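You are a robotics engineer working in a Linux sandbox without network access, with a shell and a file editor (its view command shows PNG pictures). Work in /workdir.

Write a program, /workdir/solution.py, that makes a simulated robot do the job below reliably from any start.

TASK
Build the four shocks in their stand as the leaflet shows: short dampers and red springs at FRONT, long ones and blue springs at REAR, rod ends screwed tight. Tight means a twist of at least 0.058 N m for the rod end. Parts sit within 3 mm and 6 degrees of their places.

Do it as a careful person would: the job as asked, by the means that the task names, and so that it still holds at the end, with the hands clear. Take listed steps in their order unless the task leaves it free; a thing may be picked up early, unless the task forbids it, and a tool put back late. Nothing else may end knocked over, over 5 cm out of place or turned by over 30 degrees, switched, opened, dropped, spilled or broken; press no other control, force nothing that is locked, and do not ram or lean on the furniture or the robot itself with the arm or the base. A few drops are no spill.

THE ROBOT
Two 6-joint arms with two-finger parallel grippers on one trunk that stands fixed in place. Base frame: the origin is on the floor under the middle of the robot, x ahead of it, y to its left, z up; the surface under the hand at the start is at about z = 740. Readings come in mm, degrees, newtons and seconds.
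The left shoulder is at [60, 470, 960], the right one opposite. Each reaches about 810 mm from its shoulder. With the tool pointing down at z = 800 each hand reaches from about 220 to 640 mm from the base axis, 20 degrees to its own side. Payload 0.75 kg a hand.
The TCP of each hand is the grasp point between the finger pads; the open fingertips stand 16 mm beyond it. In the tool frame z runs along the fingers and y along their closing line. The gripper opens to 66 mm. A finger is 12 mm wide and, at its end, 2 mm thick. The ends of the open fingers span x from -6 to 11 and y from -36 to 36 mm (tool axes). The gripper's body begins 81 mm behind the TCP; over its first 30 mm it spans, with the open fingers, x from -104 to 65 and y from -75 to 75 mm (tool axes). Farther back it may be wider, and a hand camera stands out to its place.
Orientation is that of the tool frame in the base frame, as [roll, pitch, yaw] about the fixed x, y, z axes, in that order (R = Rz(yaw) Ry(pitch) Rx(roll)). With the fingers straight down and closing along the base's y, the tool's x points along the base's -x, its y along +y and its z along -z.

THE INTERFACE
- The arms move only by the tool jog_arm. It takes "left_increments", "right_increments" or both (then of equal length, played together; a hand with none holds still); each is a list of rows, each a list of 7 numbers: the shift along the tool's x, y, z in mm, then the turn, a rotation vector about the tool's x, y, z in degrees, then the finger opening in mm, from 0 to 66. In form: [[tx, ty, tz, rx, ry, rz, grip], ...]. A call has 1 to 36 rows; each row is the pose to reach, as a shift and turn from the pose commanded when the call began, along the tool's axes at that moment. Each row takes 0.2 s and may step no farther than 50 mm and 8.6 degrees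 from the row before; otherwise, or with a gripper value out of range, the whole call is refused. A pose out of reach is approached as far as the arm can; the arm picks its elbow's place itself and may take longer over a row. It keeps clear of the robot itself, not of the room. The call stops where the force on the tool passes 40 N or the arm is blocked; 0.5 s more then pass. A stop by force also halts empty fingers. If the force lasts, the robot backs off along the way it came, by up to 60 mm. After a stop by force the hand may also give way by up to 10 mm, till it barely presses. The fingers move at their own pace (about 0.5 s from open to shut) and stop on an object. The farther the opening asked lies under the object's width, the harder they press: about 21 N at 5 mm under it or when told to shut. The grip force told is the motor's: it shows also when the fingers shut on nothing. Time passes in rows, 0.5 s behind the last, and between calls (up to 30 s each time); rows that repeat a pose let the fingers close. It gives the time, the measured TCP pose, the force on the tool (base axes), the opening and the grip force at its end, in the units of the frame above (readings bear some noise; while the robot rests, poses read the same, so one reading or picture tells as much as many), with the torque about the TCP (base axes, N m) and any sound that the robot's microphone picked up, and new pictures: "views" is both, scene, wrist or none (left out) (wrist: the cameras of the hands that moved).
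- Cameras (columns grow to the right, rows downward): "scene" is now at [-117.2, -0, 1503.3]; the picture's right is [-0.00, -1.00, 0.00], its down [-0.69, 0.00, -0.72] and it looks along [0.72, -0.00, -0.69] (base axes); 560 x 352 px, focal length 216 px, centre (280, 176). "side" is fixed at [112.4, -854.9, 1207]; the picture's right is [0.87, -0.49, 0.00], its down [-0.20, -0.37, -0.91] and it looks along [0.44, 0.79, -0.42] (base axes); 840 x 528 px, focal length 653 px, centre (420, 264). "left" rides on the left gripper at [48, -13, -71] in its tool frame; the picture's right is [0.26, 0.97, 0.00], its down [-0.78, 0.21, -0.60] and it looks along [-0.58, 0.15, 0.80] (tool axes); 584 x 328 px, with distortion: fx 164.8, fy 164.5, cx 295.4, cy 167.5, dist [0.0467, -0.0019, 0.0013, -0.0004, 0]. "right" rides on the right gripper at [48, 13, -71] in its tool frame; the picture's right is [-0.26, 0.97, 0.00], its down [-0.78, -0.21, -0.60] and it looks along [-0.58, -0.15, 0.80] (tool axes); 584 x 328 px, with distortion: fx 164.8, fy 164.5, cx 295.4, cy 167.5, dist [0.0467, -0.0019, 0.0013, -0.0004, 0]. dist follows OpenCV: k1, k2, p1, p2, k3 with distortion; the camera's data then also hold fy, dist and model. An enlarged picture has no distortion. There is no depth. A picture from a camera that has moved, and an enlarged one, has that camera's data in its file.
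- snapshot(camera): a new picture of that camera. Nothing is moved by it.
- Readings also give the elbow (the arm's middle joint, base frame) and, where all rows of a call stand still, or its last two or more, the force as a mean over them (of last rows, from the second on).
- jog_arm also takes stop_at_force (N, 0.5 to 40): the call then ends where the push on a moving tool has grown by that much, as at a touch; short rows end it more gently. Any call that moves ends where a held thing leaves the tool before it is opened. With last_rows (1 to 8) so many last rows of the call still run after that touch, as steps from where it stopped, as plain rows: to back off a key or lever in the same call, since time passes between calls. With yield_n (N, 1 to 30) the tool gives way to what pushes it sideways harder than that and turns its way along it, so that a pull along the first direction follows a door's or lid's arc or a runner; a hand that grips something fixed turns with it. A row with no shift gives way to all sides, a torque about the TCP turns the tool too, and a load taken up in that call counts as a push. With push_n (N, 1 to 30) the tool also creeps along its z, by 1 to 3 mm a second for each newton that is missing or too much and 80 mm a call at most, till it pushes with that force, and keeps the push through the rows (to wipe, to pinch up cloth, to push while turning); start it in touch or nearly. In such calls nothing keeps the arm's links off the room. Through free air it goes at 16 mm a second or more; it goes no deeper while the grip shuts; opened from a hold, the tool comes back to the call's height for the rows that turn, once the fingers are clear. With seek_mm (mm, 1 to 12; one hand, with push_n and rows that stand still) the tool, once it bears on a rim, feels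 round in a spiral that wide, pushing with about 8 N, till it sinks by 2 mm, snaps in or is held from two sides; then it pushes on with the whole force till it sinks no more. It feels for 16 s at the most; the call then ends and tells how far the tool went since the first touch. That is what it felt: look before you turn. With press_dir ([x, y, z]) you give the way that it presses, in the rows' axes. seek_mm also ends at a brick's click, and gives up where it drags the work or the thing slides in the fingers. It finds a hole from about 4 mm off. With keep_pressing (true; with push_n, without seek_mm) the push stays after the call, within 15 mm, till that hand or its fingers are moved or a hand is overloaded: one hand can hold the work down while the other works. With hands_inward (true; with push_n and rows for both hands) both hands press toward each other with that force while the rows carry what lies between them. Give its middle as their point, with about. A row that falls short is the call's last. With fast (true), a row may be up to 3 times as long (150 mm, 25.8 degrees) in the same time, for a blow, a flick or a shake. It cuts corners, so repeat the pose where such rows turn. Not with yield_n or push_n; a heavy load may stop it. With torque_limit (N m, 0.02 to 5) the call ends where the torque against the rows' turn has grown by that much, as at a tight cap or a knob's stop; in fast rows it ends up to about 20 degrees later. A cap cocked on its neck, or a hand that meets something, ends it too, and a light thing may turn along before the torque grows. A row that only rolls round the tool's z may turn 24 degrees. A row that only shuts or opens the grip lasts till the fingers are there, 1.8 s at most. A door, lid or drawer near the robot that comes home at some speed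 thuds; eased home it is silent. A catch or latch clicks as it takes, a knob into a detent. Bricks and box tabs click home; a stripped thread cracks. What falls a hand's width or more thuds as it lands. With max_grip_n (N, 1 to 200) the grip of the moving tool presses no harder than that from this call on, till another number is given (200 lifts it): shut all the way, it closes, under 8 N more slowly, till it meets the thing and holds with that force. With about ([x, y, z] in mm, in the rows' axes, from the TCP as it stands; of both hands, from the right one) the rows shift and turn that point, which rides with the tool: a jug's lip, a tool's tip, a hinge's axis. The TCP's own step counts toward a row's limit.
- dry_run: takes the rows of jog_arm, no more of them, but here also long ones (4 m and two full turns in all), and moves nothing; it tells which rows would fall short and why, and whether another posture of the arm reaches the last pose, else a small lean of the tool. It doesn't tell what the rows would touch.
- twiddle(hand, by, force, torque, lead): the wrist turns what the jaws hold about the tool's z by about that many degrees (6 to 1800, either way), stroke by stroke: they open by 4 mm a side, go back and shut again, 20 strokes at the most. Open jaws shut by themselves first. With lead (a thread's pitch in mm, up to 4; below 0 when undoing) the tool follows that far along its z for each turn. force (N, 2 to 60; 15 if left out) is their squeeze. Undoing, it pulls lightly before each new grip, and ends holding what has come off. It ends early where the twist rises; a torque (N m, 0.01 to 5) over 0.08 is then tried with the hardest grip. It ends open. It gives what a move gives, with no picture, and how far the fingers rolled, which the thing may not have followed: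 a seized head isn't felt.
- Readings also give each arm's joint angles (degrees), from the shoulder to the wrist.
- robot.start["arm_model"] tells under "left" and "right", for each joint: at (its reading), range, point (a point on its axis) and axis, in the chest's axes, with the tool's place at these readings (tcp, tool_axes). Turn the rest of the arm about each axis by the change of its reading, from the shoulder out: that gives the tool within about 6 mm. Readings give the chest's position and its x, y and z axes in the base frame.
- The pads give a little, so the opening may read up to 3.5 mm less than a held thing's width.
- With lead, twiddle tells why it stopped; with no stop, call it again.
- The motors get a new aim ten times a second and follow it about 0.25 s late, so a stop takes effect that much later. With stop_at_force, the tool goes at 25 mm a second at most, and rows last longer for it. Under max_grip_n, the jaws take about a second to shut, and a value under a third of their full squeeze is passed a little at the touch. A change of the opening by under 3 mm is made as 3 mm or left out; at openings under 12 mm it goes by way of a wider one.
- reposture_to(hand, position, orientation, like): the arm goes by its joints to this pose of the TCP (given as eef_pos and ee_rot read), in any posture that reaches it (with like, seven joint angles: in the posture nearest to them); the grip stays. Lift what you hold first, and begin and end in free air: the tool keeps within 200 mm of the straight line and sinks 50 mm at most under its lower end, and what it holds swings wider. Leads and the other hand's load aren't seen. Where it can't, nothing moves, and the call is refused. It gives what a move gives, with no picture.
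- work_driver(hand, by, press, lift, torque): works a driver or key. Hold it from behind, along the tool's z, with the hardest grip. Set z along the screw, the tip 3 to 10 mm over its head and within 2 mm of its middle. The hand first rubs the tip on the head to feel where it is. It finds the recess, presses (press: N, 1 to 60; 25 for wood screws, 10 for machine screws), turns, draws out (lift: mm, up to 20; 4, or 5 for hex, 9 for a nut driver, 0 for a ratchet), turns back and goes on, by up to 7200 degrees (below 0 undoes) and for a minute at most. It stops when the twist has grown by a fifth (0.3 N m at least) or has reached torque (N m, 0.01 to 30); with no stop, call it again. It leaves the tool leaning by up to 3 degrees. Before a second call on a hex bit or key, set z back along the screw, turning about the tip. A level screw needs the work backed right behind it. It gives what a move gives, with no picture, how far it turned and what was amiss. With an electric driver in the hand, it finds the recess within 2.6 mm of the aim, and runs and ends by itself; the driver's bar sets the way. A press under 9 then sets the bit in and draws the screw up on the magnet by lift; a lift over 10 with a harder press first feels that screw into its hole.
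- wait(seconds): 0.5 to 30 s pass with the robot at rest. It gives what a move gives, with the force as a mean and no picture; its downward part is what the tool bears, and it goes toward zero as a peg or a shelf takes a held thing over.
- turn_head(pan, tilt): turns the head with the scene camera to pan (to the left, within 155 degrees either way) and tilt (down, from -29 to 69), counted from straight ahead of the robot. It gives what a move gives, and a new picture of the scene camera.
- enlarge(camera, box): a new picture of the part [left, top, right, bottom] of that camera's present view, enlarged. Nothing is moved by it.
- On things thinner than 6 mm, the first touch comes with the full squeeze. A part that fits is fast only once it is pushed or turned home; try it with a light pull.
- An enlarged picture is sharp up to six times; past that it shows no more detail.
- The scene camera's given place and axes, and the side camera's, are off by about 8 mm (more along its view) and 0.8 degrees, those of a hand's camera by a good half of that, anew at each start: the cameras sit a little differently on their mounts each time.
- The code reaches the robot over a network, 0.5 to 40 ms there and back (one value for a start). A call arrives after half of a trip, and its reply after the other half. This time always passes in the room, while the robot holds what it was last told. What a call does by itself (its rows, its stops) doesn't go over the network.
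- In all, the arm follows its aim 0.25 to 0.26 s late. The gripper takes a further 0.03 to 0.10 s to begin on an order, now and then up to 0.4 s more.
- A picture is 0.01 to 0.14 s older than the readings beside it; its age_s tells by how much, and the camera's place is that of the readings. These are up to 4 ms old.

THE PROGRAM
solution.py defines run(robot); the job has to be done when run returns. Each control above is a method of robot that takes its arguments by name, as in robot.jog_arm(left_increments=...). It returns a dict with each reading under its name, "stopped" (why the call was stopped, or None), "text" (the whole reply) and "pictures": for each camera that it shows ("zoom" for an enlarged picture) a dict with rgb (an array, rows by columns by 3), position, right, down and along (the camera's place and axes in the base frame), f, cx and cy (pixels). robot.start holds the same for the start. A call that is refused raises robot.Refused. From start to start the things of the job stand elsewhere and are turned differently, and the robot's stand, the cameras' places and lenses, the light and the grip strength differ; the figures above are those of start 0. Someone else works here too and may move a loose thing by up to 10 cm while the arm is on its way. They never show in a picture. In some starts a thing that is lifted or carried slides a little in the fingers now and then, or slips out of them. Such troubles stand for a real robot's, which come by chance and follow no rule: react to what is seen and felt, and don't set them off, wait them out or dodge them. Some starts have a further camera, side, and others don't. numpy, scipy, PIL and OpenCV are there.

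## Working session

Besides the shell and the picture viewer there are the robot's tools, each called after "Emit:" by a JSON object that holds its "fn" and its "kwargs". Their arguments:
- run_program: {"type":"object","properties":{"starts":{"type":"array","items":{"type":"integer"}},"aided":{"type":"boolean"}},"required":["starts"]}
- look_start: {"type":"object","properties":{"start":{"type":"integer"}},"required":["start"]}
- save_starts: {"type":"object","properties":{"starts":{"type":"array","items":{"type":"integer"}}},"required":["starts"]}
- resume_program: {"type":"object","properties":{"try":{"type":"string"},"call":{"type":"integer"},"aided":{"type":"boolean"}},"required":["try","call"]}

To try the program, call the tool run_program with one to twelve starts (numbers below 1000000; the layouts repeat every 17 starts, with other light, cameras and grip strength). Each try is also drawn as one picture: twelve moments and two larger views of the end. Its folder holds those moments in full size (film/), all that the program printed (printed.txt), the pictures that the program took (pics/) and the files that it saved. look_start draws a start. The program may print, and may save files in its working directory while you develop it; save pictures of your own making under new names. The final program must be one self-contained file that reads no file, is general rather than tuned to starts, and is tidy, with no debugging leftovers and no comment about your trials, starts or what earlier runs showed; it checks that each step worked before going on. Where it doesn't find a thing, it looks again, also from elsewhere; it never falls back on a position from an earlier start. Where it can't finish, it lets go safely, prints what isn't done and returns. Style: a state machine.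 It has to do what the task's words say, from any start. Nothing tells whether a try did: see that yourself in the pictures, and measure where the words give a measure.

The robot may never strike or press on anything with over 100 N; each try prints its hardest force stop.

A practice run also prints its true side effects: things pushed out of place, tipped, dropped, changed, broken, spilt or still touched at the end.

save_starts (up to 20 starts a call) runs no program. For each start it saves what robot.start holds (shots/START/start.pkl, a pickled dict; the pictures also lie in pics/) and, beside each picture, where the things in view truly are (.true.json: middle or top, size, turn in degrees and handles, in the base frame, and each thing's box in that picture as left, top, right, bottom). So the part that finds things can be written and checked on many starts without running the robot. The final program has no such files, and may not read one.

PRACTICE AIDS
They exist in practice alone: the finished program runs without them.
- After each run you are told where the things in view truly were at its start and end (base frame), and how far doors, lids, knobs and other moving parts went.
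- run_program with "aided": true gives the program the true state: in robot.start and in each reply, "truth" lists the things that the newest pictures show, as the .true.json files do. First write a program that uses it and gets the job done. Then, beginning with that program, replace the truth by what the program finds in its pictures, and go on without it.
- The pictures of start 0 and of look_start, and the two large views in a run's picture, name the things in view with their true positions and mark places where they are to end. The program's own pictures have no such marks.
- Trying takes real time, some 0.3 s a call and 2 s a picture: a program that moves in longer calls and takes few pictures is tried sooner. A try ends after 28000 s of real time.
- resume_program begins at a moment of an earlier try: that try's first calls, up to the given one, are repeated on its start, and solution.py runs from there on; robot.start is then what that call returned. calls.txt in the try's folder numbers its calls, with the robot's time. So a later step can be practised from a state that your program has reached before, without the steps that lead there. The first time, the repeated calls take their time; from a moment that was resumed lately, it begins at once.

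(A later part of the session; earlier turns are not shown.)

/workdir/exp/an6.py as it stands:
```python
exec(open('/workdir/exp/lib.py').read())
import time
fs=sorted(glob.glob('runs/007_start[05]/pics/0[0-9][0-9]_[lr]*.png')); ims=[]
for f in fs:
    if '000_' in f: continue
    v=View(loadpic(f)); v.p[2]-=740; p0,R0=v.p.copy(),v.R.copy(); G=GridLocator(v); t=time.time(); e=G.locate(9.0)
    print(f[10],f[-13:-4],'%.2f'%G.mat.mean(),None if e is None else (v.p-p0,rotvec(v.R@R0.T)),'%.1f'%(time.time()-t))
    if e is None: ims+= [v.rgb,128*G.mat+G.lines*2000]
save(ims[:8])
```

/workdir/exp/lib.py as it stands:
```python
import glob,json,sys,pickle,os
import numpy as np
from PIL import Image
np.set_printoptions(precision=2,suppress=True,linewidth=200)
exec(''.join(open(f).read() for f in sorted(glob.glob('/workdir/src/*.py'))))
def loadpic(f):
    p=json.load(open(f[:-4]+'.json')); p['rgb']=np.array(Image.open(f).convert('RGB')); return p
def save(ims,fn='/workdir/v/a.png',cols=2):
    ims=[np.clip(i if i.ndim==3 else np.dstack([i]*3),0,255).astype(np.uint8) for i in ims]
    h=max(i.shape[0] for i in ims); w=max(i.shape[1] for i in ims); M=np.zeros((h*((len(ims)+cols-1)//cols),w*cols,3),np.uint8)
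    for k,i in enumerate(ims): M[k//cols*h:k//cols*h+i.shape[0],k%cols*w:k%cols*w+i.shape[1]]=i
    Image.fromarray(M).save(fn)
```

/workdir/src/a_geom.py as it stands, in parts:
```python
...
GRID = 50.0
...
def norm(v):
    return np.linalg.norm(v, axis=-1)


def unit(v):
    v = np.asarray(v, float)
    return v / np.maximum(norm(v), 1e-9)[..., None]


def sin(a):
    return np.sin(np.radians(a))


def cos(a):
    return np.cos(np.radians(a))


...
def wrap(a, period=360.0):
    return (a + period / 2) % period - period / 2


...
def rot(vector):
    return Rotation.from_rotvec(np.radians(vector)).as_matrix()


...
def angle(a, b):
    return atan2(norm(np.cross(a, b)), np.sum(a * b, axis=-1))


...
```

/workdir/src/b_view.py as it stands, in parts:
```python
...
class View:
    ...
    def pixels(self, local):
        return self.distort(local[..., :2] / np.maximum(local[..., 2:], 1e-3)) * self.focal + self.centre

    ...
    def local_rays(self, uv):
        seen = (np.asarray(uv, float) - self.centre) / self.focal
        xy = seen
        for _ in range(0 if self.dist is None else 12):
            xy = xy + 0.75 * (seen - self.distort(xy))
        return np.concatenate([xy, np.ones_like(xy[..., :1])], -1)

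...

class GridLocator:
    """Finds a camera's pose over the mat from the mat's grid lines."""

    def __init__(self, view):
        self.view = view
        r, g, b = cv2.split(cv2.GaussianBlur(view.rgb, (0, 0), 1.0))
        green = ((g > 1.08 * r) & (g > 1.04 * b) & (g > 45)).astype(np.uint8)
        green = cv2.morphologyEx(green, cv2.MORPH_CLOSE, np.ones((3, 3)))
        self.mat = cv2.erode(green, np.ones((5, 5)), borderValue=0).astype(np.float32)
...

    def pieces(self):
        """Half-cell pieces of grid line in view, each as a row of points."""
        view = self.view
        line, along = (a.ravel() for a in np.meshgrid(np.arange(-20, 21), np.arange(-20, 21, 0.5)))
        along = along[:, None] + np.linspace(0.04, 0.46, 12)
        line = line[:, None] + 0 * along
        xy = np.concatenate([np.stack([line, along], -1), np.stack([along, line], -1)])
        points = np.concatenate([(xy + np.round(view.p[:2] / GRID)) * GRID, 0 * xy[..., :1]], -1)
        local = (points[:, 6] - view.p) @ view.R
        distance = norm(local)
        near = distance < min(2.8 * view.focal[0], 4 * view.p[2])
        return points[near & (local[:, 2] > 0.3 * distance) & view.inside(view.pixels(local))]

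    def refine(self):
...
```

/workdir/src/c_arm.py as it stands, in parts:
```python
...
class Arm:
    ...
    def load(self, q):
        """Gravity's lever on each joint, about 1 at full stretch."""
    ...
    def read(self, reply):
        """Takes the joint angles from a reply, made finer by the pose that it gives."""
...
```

View /workdir/v/a.png

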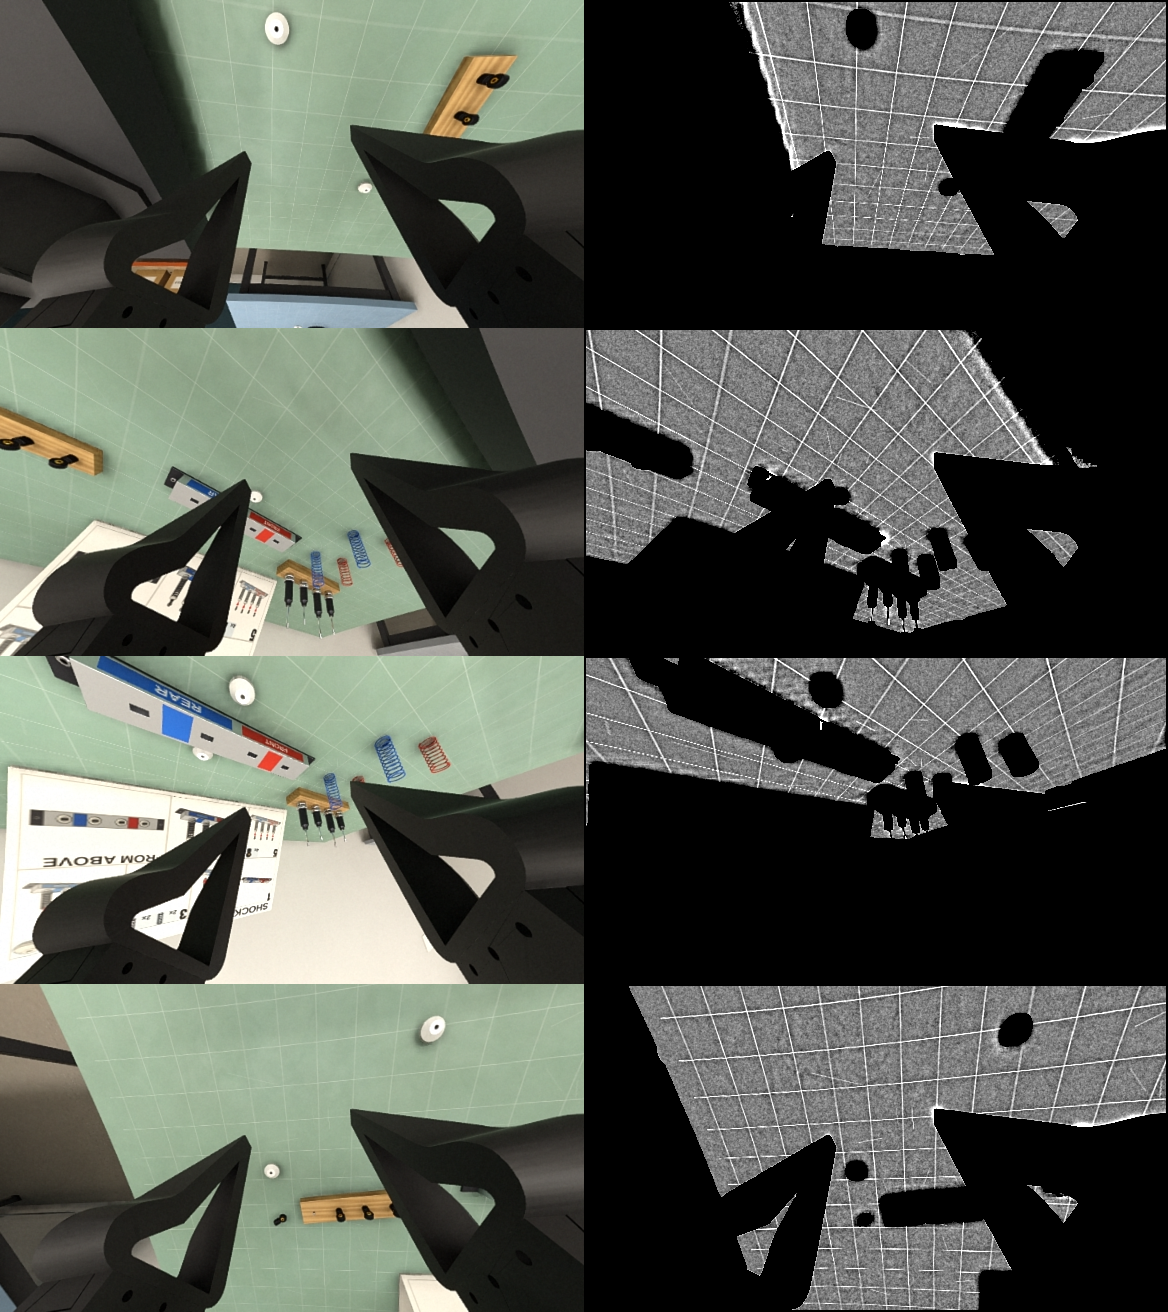

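```bash
cd /workdir; python3 - <<'E'
s=open('src/b_view.py').read()
a=s.index('class GridLocator'); b=s.index('    def pieces(self)')
new='''def chroma(rgb):
    """Red and blue against green, on a log scale that leaves out the brightness."""
    logs = np.log(np.maximum(rgb, 0) + 6)
    return logs[..., ::2] - logs[..., 1:2]


def mat_colour(view):
    """The mat's colour in this picture: the middle of the greenest large share of its pixels."""
    rgb = cv2.blur(view.rgb, (5, 5))[::4, ::4].reshape(-1, 3)
    tint = chroma(rgb)
    green = (rgb[:, 1] > 55) & (tint[:, 0] < 0.02) & (tint[:, 1] < -0.02) & (tint.min(1) > -0.7)
    if green.sum() < 30:
        return np.array([115.0, 150.0, 120.0])
    rgb, tint = rgb[green], tint[green]
    greenest = tint.sum(1) < np.percentile(tint.sum(1), 15) + 0.1
    return np.median(rgb[greenest], axis=0)


class GridLocator:
    """Finds a camera's pose over the mat from the mat's grid lines."""

    def __init__(self, view):
        self.view = view
        mat = mat_colour(view)
        smooth = cv2.GaussianBlur(view.rgb, (0, 0), 1.0)
        green = (norm(chroma(smooth) - chroma(mat)) < 0.13) & (smooth[..., 1] > 0.45 * mat[1])
        green = cv2.morphologyEx(green.astype(np.uint8), cv2.MORPH_CLOSE, np.ones((3, 3)))
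        self.mat = cv2.erode(green, np.ones((5, 5)), borderValue=0).astype(np.float32)
        light = view.rgb.mean(2)
        around = cv2.medianBlur(np.round(light).astype(np.uint8), 11).astype(np.float32)
        self.lines = np.clip(np.log((light + 4) / (around + 4)), -0.08, 0.15) * self.mat

    def locate(self, doubt):
        """Refines the view's pose, which is good to doubt degrees; returns its standard errors or None."""
        view = self.view
        p, R = view.p, view.R
        for span in ([0.0, 3.0] if doubt <= 1 else [doubt]):
            for view.p, view.R in (self.guesses(span) if span else [(p, R)]):
                errors = self.refine()
                if errors is not None and norm(view.p - p) < 6 + 5 * doubt:
                    return errors
            view.p, view.R = p, R
        return None

    def ridges(self):
        """Rays through the clearest line pixels, and the normals of the planes that hold their lines."""
        view = self.view
        smooth = cv2.GaussianBlur(self.lines, (0, 0), 1.0)
        dy, dx = np.gradient(smooth)
        xx, xy, yy = (cv2.GaussianBlur(a, (0, 0), 3.5) for a in (dx * dx, dx * dy, dy * dy))
        strength = np.maximum(smooth, 0) * np.hypot(xx - yy, 2 * xy) / (xx + yy + 1e-12)
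        rows, columns = np.nonzero(cv2.erode(self.mat, np.ones((7, 7))))
        uv = np.c_[columns, rows]
        steep = np.flatnonzero(view.rays(uv)[:, 2] < -0.4)
        uv = uv[steep[np.argsort(-strength[rows, columns][steep])[:min(len(steep) // 12, 2000)]]]
        across = 0.5 * np.arctan2(2 * xy, xx - yy)[uv[:, 1], uv[:, 0]]
        rays = view.local_rays(uv)
        return rays, unit(np.cross(rays, view.local_rays(uv + np.c_[-np.sin(across), np.cos(across)])))

    def guesses(self, span):
        """Poses under which the lines run along x and y and fall on a lattice, the best first."""
        view = self.view
        rays, normals = self.ridges()
        if len(rays) < 150:
            return []
        R = view.R
        for scale in np.geomspace(span, 1.5, 12):
            world = normals @ R.T
            axis = np.where((np.abs(world[:, 0]) < np.abs(world[:, 1]))[:, None], X, Y)
            error = np.degrees((world * axis).sum(1))
            slope = np.cross(world, axis)
            weight = 1 / (1 + (error / scale) ** 2) ** 2
            R = rot(np.linalg.solve(slope.T @ (slope * weight[:, None]) + np.eye(3), -slope.T @ (weight * error))) @ R
        steps = np.arange(-1.2, 1.3, 0.6)
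        turned = rot(np.stack(np.meshgrid(steps, steps, steps), -1).reshape(-1, 3)) @ R
        seen = np.einsum("kij,nj->kin", turned, rays[::2]).astype(np.float32)
        found = []
        for height in view.p[2] + np.arange(-6 - 1.5 * span, 6.1 + 1.5 * span, 3.0):
            phase = seen[:, :2] / -seen[:, 2:] * np.float32(height * 2 * np.pi / GRID)
            waves = np.cos(phase).sum(2) + 1j * np.sin(phase).sum(2)
            score = np.sqrt(np.abs(waves)).sum(1)
            k = score.argmax()
            xy = view.p[:2] + wrap(-np.angle(waves[k]) / (2 * np.pi) * GRID - view.p[:2], GRID)
            found.append((score[k], np.r_[xy, height], turned[k]))
        return [item[1:] for item in sorted(found, key=lambda item: -item[0])[:3]]

'''
open('src/b_view.py','w').write(s[:a]+new+s[b:])
E
python3 exp/an6.py | sed 's/array//g' | cut -c1-90
```

```text
t 005_right 0.53 (([-4.35, -3.87,  3.75]), ([-1.22, -1.25,  3.93])) 0.1
t 008_right 0.34 (([ -6.44, -43.21,   3.15]), ([-1.59, -1.43,  3.88])) 0.1
t 012_right 0.38 (([ 5.72, 47.65,  5.89]), ([-1.32, -0.96,  3.9 ])) 0.1
t 014_right 0.42 (([-2.62, -4.09,  2.7 ]), ([-0.44, -1.83,  3.54])) 0.1
t 017_right 0.30 (([-5.11, -3.68, -0.19]), ([-1.48, -2.53,  3.5 ])) 0.0
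t 019_right 0.28 (([ 0.56, 44.76, -0.2 ]), ([-1.27, -2.31,  3.45])) 0.0
t 022_right 0.37 (([-8.76,  2.53,  1.23]), ([-1.95, -1.12,  4.03])) 0.0
t 024_right 0.39 (([-7.06, -2.42,  1.14]), ([-2.52, -0.98,  3.79])) 0.0
t 027_right 0.52 (([-4.3 , -2.54,  4.99]), ([-0.93, -0.79,  3.55])) 0.1
t /031_left 0.49 (([ 3.08, -1.82, -1.15]), ([-0.93, -0.11,  3.99])) 0.1
t /033_left 0.31 (([ 1.4 ,  3.22, -0.46]), ([-0.5 , -0.05,  3.95])) 0.0
t /037_left 0.38 (([ -4.39, -47.29,  -1.12]), ([-0.58,  0.3 ,  3.97])) 0.0
t /040_left 0.19 (([-3.57,  2.75, -0.03]), ([-0.58,  0.63,  3.94])) 0.0
t /044_left 0.05 None 0.0
t /048_left 0.13 (([47.9 ,  2.12,  0.9 ]), ([ 0.02, -0.84,  3.7 ])) 0.0
t /051_left 0.14 (([-3.73,  2.4 ,  0.48]), ([ 0.61, -0.5 ,  3.6 ])) 0.0
t /053_left 0.14 (([-3.73,  2.38,  0.68]), ([ 0.66, -0.46,  3.57])) 0.0
t /055_left 0.14 (([-3.33,  2.33,  0.5 ]), ([ 0.73, -0.35,  3.55])) 0.0
t 060_right 0.44 None 0.1
t 005_right 0.42 (([  9.06, -43.38,  -5.29]), ([-2.32, -2.37,  1.22])) 0.1
t 008_right 0.30 None 0.1
t 012_right 0.40 (([-2.47, 12.41, -2.24]), ([-2.39, -2.16,  1.13])) 0.1
t 015_right 0.43 (([  3.39, -36.42,  -6.22]), ([-0.97, -3.44,  0.53])) 0.0
t 017_right 0.27 (([ 1.41, 15.51,  1.34]), ([-0.59, -2.26,  1.45])) 0.0
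t 020_right 0.26 (([-2.94, 14.5 , -0.73]), ([-2.3 , -1.57,  1.14])) 0.0
t 022_right 0.31 (([9.61, 5.52, 2.55]), ([-0.75, -2.54,  2.18])) 0.0
t 025_right 0.32 (([9.09, 6.64, 0.45]), ([-2.25, -0.98,  1.55])) 0.0
t 027_right 0.44 (([ 6.15,  4.67, -8.78]), ([-3.79, -1.54,  1.06])) 0.1
t /031_left 0.54 None 0.1
t /034_left 0.32 (([10.33,  5.79,  7.23]), ([-3.07,  3.14,  8.97])) 0.1
t /037_left 0.41 (([  4.14, -38.27,   2.36]), ([-2.52,  2.51,  8.95])) 0.1
t /040_left 0.21 (([  3.95, -41.74,   1.96]), ([-2.  ,  3.2 ,  8.64])) 0.0
t /044_left 0.05 None 0.0
t /049_left 0.13 None 0.1
t /052_left 0.14 (([7.59, 9.54, 6.02]), ([0.85, 1.82, 8.23])) 0.0
t /054_left 0.14 (([8.48, 8.89, 5.8 ]), ([1.02, 2.09, 8.22])) 0.0
t /058_left 0.13 (([8.4 , 8.83, 6.64]), ([0.69, 2.18, 8.15])) 0.0
t 063_right 0.43 None 0.1
```

```bash
cd /workdir; cat > exp/an7.py <<'E'
exec(open('/workdir/exp/lib.py').read())
for s in (0,5):
  L=pickle.load(open(f'runs/007_start{s}/log.pkl','rb'))[:126]
  q0,g,q=[np.array([l[i] for l in L]) for i in range(3)]
  for j in (0,1,2,4):
    d=g[:,j]-q0[:,j]; e=(q[:,j]-g[:,j])*np.sign(d); o=[]
    for lo,hi in((0,.02),(.02,.08),(.08,.2),(.2,.6),(.6,9)):
        m=(abs(d)>=lo)&(abs(d)<hi); o.append('%3d %+.2f±%.2f'%(m.sum(),e[m].mean(),e[m].std()) if m.sum() else ' '*14)
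    print(s,j,' | '.join(o))
E
python3 exp/an7.py
```

```text
0 0  13 +0.00±0.06 |  34 -0.00±0.07 |  39 -0.08±0.08 |  28 -0.09±0.13 |  12 -0.08±0.16
0 1  17 -0.01±0.03 |  20 +0.00±0.06 |  29 -0.05±0.12 |  30 -0.11±0.17 |  30 -0.07±0.25
0 2   7 -0.02±0.08 |  20 +0.01±0.17 |  21 -0.05±0.17 |  40 -0.01±0.26 |  38 -0.05±0.39
0 4  11 +0.01±0.17 |  13 +0.04±0.30 |  26 -0.01±0.17 |  53 -0.05±0.24 |  23 +0.01±0.38
5 0  14 -0.01±0.02 |  47 -0.01±0.07 |  30 -0.04±0.07 |  26 -0.05±0.11 |   9 -0.04±0.15
5 1  14 -0.01±0.02 |  26 +0.06±0.14 |  30 -0.03±0.11 |  28 -0.02±0.19 |  28 -0.12±0.20
5 2   6 -0.26±0.16 |  14 +0.04±0.29 |  26 +0.05±0.18 |  45 -0.04±0.25 |  35 -0.05±0.33
5 4   7 +0.04±0.12 |  24 +0.01±0.15 |  41 -0.02±0.22 |  35 -0.06±0.18 |  19 +0.00±0.22
```

```bash
cd /workdir && ls && wc -l src/*.py dev/*.py exp/*.py
```

```text
__pycache__
build.sh
dev
exp
mont.py
pics
runs
shots
solution.py
src
start0
v
   78 src/a_geom.py
  198 src/b_view.py
  263 src/c_arm.py
   34 dev/t1.py
   42 exp/an1.py
   15 exp/an2.py
   30 exp/an3.py
   13 exp/an4.py
   15 exp/an5.py
    9 exp/an6.py
    9 exp/an7.py
   32 exp/base.py
   80 exp/grid.py
   28 exp/kin.py
   12 exp/lib.py
   11 exp/plot.py
   21 exp/rect.py
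  890 total
```

```bash
cd /workdir && cat src/a_geom.py src/b_view.py
```

```text
import cv2
import numpy as np
from scipy import ndimage
from scipy.optimize import least_squares
from scipy.spatial.transform import Rotation

# World frame: mm and degrees, z = 0 on the mat, x and y along the mat's printed grid.
X, Y, Z = np.eye(3)
GRID = 50.0
MAT_HEIGHT = 740.0


class Trouble(Exception):
    """A step did not work out; the state machine takes stock and tries again."""


# ---------------------------------------------------------------- geometry

def norm(v):
    return np.linalg.norm(v, axis=-1)


def unit(v):
    v = np.asarray(v, float)
    return v / np.maximum(norm(v), 1e-9)[..., None]


def sin(a):
    return np.sin(np.radians(a))


def cos(a):
    return np.cos(np.radians(a))


def atan2(y, x):
    return np.degrees(np.arctan2(y, x))


def wrap(a, period=360.0):
    return (a + period / 2) % period - period / 2


def heading(a):
    return np.array([cos(a), sin(a), 0.0])


def rot(vector):
    return Rotation.from_rotvec(np.radians(vector)).as_matrix()


def rotvec(R):
    return np.degrees(Rotation.from_matrix(R).as_rotvec())


def rot_z(a):
    c, s = cos(a), sin(a)
    return np.array([[c, -s, 0.0], [s, c, 0.0], [0.0, 0.0, 1.0]])


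def rot_y(a):
    c, s = cos(a), sin(a)
    return np.array([[c, 0.0, s], [0.0, 1.0, 0.0], [-s, 0.0, c]])


def attitude(azimuth, lean):
    """Tool axes with a level closing line and the fingers leaning from straight down toward azimuth."""
    return rot_z(azimuth) @ rot_y(180.0 - lean)


def angle(a, b):
    return atan2(norm(np.cross(a, b)), np.sum(a * b, axis=-1))


def turn_between(a, b):
    return rot(unit(np.cross(a, b)) * angle(a, b))


# ---------------------------------------------------------------- pictures

def sample(image, uv):
    """Bilinear values of image at the pixel positions uv; zero outside it."""
    flat = uv.reshape(-1, 2).astype(np.float32)
    count = len(flat)
    flat = np.vstack([flat, np.zeros((512 - count % 512, 2), np.float32)]).reshape(-1, 512, 2)
    values = cv2.remap(image, flat, None, cv2.INTER_LINEAR, borderMode=cv2.BORDER_CONSTANT)
    return values.reshape((-1,) + image.shape[2:])[:count].reshape(uv.shape[:-1] + image.shape[2:])


class View:
    """A picture with its lens and the camera's pose (p, R)."""

    def __init__(self, picture):
        self.rgb = picture["rgb"].astype(np.float32)
        self.size = np.array(self.rgb.shape[1::-1])
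        self.focal = np.array([picture["f"], picture.get("fy", picture["f"])], float)
        self.centre = np.array([picture["cx"], picture["cy"]], float) - 0.5
        self.dist = picture.get("dist")
        axes = np.array([picture["right"], picture["down"], picture["along"]], float).T
        self.R = Rotation.from_matrix(axes).as_matrix()
        self.p = np.array(picture["position"], float)

    def distort(self, xy):
        if self.dist is None:
            return xy
        k1, k2, p1, p2, k3 = self.dist
        x, y = xy[..., 0], xy[..., 1]
        r2 = np.minimum(x * x + y * y, 9.0)
        k = 1 + r2 * (k1 + r2 * (k2 + r2 * k3))
        return np.stack([x * k + 2 * p1 * x * y + p2 * (r2 + 2 * x * x),
                         y * k + p1 * (r2 + 2 * y * y) + 2 * p2 * x * y], -1)

    def pixels(self, local):
        return self.distort(local[..., :2] / np.maximum(local[..., 2:], 1e-3)) * self.focal + self.centre

    def project(self, points):
        return self.pixels((np.asarray(points, float) - self.p) @ self.R)

    def local_rays(self, uv):
        seen = (np.asarray(uv, float) - self.centre) / self.focal
        xy = seen
        for _ in range(0 if self.dist is None else 12):
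            xy = xy + 0.75 * (seen - self.distort(xy))
        return np.concatenate([xy, np.ones_like(xy[..., :1])], -1)

    def rays(self, uv):
        return unit(self.local_rays(uv) @ self.R.T)

    def hit(self, uv, height):
        """Where the rays through uv meet the level plane at that height."""
        rays = self.rays(uv)
        return self.p + rays * ((height - self.p[2]) / np.minimum(rays[..., 2], -1e-3))[..., None]

    def inside(self, uv, margin=0.0):
        return ((uv >= margin) & (uv <= self.size - 1 - margin)).all(-1)


def chroma(rgb):
    """Red and blue against green, on a log scale that leaves out the brightness."""
    logs = np.log(np.maximum(rgb, 0) + 6)
    return logs[..., ::2] - logs[..., 1:2]


def mat_colour(view):
    """The mat's colour in this picture: the middle of the greenest large share of its pixels."""
    rgb = cv2.blur(view.rgb, (5, 5))[::4, ::4].reshape(-1, 3)
    tint = chroma(rgb)
    green = (rgb[:, 1] > 55) & (tint[:, 0] < 0.02) & (tint[:, 1] < -0.02) & (tint.min(1) > -0.7)
    if green.sum() < 30:
        return np.array([115.0, 150.0, 120.0])
    rgb, tint = rgb[green], tint[green]
    greenest = tint.sum(1) < np.percentile(tint.sum(1), 15) + 0.1
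    return np.median(rgb[greenest], axis=0)


class GridLocator:
    """Finds a camera's pose over the mat from the mat's grid lines."""

    def __init__(self, view):
        self.view = view
        mat = mat_colour(view)
        smooth = cv2.GaussianBlur(view.rgb, (0, 0), 1.0)
        green = (norm(chroma(smooth) - chroma(mat)) < 0.13) & (smooth[..., 1] > 0.45 * mat[1])
        green = cv2.morphologyEx(green.astype(np.uint8), cv2.MORPH_CLOSE, np.ones((3, 3)))
        self.mat = cv2.erode(green, np.ones((5, 5)), borderValue=0).astype(np.float32)
        light = view.rgb.mean(2)
        around = cv2.medianBlur(np.round(light).astype(np.uint8), 11).astype(np.float32)
        self.lines = np.clip(np.log((light + 4) / (around + 4)), -0.08, 0.15) * self.mat

    def locate(self, doubt):
        """Refines the view's pose, which is good to doubt degrees; returns its standard errors or None."""
        view = self.view
        p, R = view.p, view.R
        for span in ([0.0, 3.0] if doubt <= 1 else [doubt]):
            for view.p, view.R in (self.guesses(span) if span else [(p, R)]):
                errors = self.refine()
                if errors is not None and norm(view.p - p) < 6 + 5 * doubt:
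                    return errors
            view.p, view.R = p, R
        return None

    def ridges(self):
        """Rays through the clearest line pixels, and the normals of the planes that hold their lines."""
        view = self.view
        smooth = cv2.GaussianBlur(self.lines, (0, 0), 1.0)
        dy, dx = np.gradient(smooth)
        xx, xy, yy = (cv2.GaussianBlur(a, (0, 0), 3.5) for a in (dx * dx, dx * dy, dy * dy))
        strength = np.maximum(smooth, 0) * np.hypot(xx - yy, 2 * xy) / (xx + yy + 1e-12)
        rows, columns = np.nonzero(cv2.erode(self.mat, np.ones((7, 7))))
        uv = np.c_[columns, rows]
        steep = np.flatnonzero(view.rays(uv)[:, 2] < -0.4)
        uv = uv[steep[np.argsort(-strength[rows, columns][steep])[:min(len(steep) // 12, 2000)]]]
        across = 0.5 * np.arctan2(2 * xy, xx - yy)[uv[:, 1], uv[:, 0]]
        rays = view.local_rays(uv)
        return rays, unit(np.cross(rays, view.local_rays(uv + np.c_[-np.sin(across), np.cos(across)])))

    def guesses(self, span):
        """Poses under which the lines run along x and y and fall on a lattice, the best first."""
        view = self.view
        rays, normals = self.ridges()
        if len(rays) < 150:
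            return []
        R = view.R
        for scale in np.geomspace(span, 1.5, 12):
            world = normals @ R.T
            axis = np.where((np.abs(world[:, 0]) < np.abs(world[:, 1]))[:, None], X, Y)
            error = np.degrees((world * axis).sum(1))
            slope = np.cross(world, axis)
            weight = 1 / (1 + (error / scale) ** 2) ** 2
            R = rot(np.linalg.solve(slope.T @ (slope * weight[:, None]) + np.eye(3), -slope.T @ (weight * error))) @ R
        steps = np.arange(-1.2, 1.3, 0.6)
        turned = rot(np.stack(np.meshgrid(steps, steps, steps), -1).reshape(-1, 3)) @ R
        seen = np.einsum("kij,nj->kin", turned, rays[::2]).astype(np.float32)
        found = []
        for height in view.p[2] + np.arange(-6 - 1.5 * span, 6.1 + 1.5 * span, 3.0):
            phase = seen[:, :2] / -seen[:, 2:] * np.float32(height * 2 * np.pi / GRID)
            waves = np.cos(phase).sum(2) + 1j * np.sin(phase).sum(2)
            score = np.sqrt(np.abs(waves)).sum(1)
            k = score.argmax()
            xy = view.p[:2] + wrap(-np.angle(waves[k]) / (2 * np.pi) * GRID - view.p[:2], GRID)
            found.append((score[k], np.r_[xy, height], turned[k]))
        return [item[1:] for item in sorted(found, key=lambda item: -item[0])[:3]]

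    def pieces(self):
        """Half-cell pieces of grid line in view, each as a row of points."""
        view = self.view
        line, along = (a.ravel() for a in np.meshgrid(np.arange(-20, 21), np.arange(-20, 21, 0.5)))
        along = along[:, None] + np.linspace(0.04, 0.46, 12)
        line = line[:, None] + 0 * along
        xy = np.concatenate([np.stack([line, along], -1), np.stack([along, line], -1)])
        points = np.concatenate([(xy + np.round(view.p[:2] / GRID)) * GRID, 0 * xy[..., :1]], -1)
        local = (points[:, 6] - view.p) @ view.R
        distance = norm(local)
        near = distance < min(2.8 * view.focal[0], 4 * view.p[2])
        return points[near & (local[:, 2] > 0.3 * distance) & view.inside(view.pixels(local))]

    def refine(self):
        view = self.view
        pieces = self.pieces()
        if len(pieces) < 20:
            return None
        for reach in (4.0, 2.5, 2.0):
            uv = view.project(pieces)
            along = uv[:, -1] - uv[:, 0]
            across = unit(along[:, ::-1] * [-1, 1])
            offsets = np.arange(-reach - 1.5, reach + 1.51, 0.5)
            band = uv[:, :, None] + across[:, None, None] * offsets[:, None]
            clear = sample(self.mat, band).mean((1, 2)) > 0.8
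            profile = ndimage.gaussian_filter1d(sample(self.lines, band).mean(1), 1.0, axis=1)
            peak = profile[:, 3:-3].argmax(1) + 3
            before, top, after = (profile[np.arange(len(peak)), peak + k] for k in (-1, 0, 1))
            shift = offsets[peak] + 0.25 * (before - after) / np.minimum(before - 2 * top + after, -1e-6)
            good = clear & (top > 0.008) & (top >= before) & (top >= after)
            if good.sum() < 20:
                return None
            points, across = pieces[good].mean(1), across[good]
            seen = (view.project(points) * across).sum(1) + shift[good]
            quality = np.minimum(top[good] / 0.03, 1) ** 2 * np.minimum(norm(along[good]) / 12, 1)

            def misfit(change):
                local = (points - view.p - change[:3]) @ (rot(change[3:]) @ view.R)
                return seen - (view.pixels(local) * across).sum(1)

            for step in range(1, 7):
                error = misfit(np.zeros(6))
                slope = np.array([error - misfit(0.01 * e) for e in np.eye(6)]).T / 0.01
                weight = quality / (1 + (error / max(0.35, reach * 0.6 ** step)) ** 2) ** 2
                spread = np.linalg.inv(slope.T @ (slope * weight[:, None]) + 1e-4 * np.eye(6))
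                change = spread @ (slope.T @ (weight * error))
                view.p, view.R = view.p + change[:3], rot(change[3:]) @ view.R
        fitting = (np.abs(error) < 0.6).sum()
        if fitting < 20 or fitting < 0.65 * clear.sum():
            return None
        return 0.2 * np.sqrt(np.diag(spread))
```

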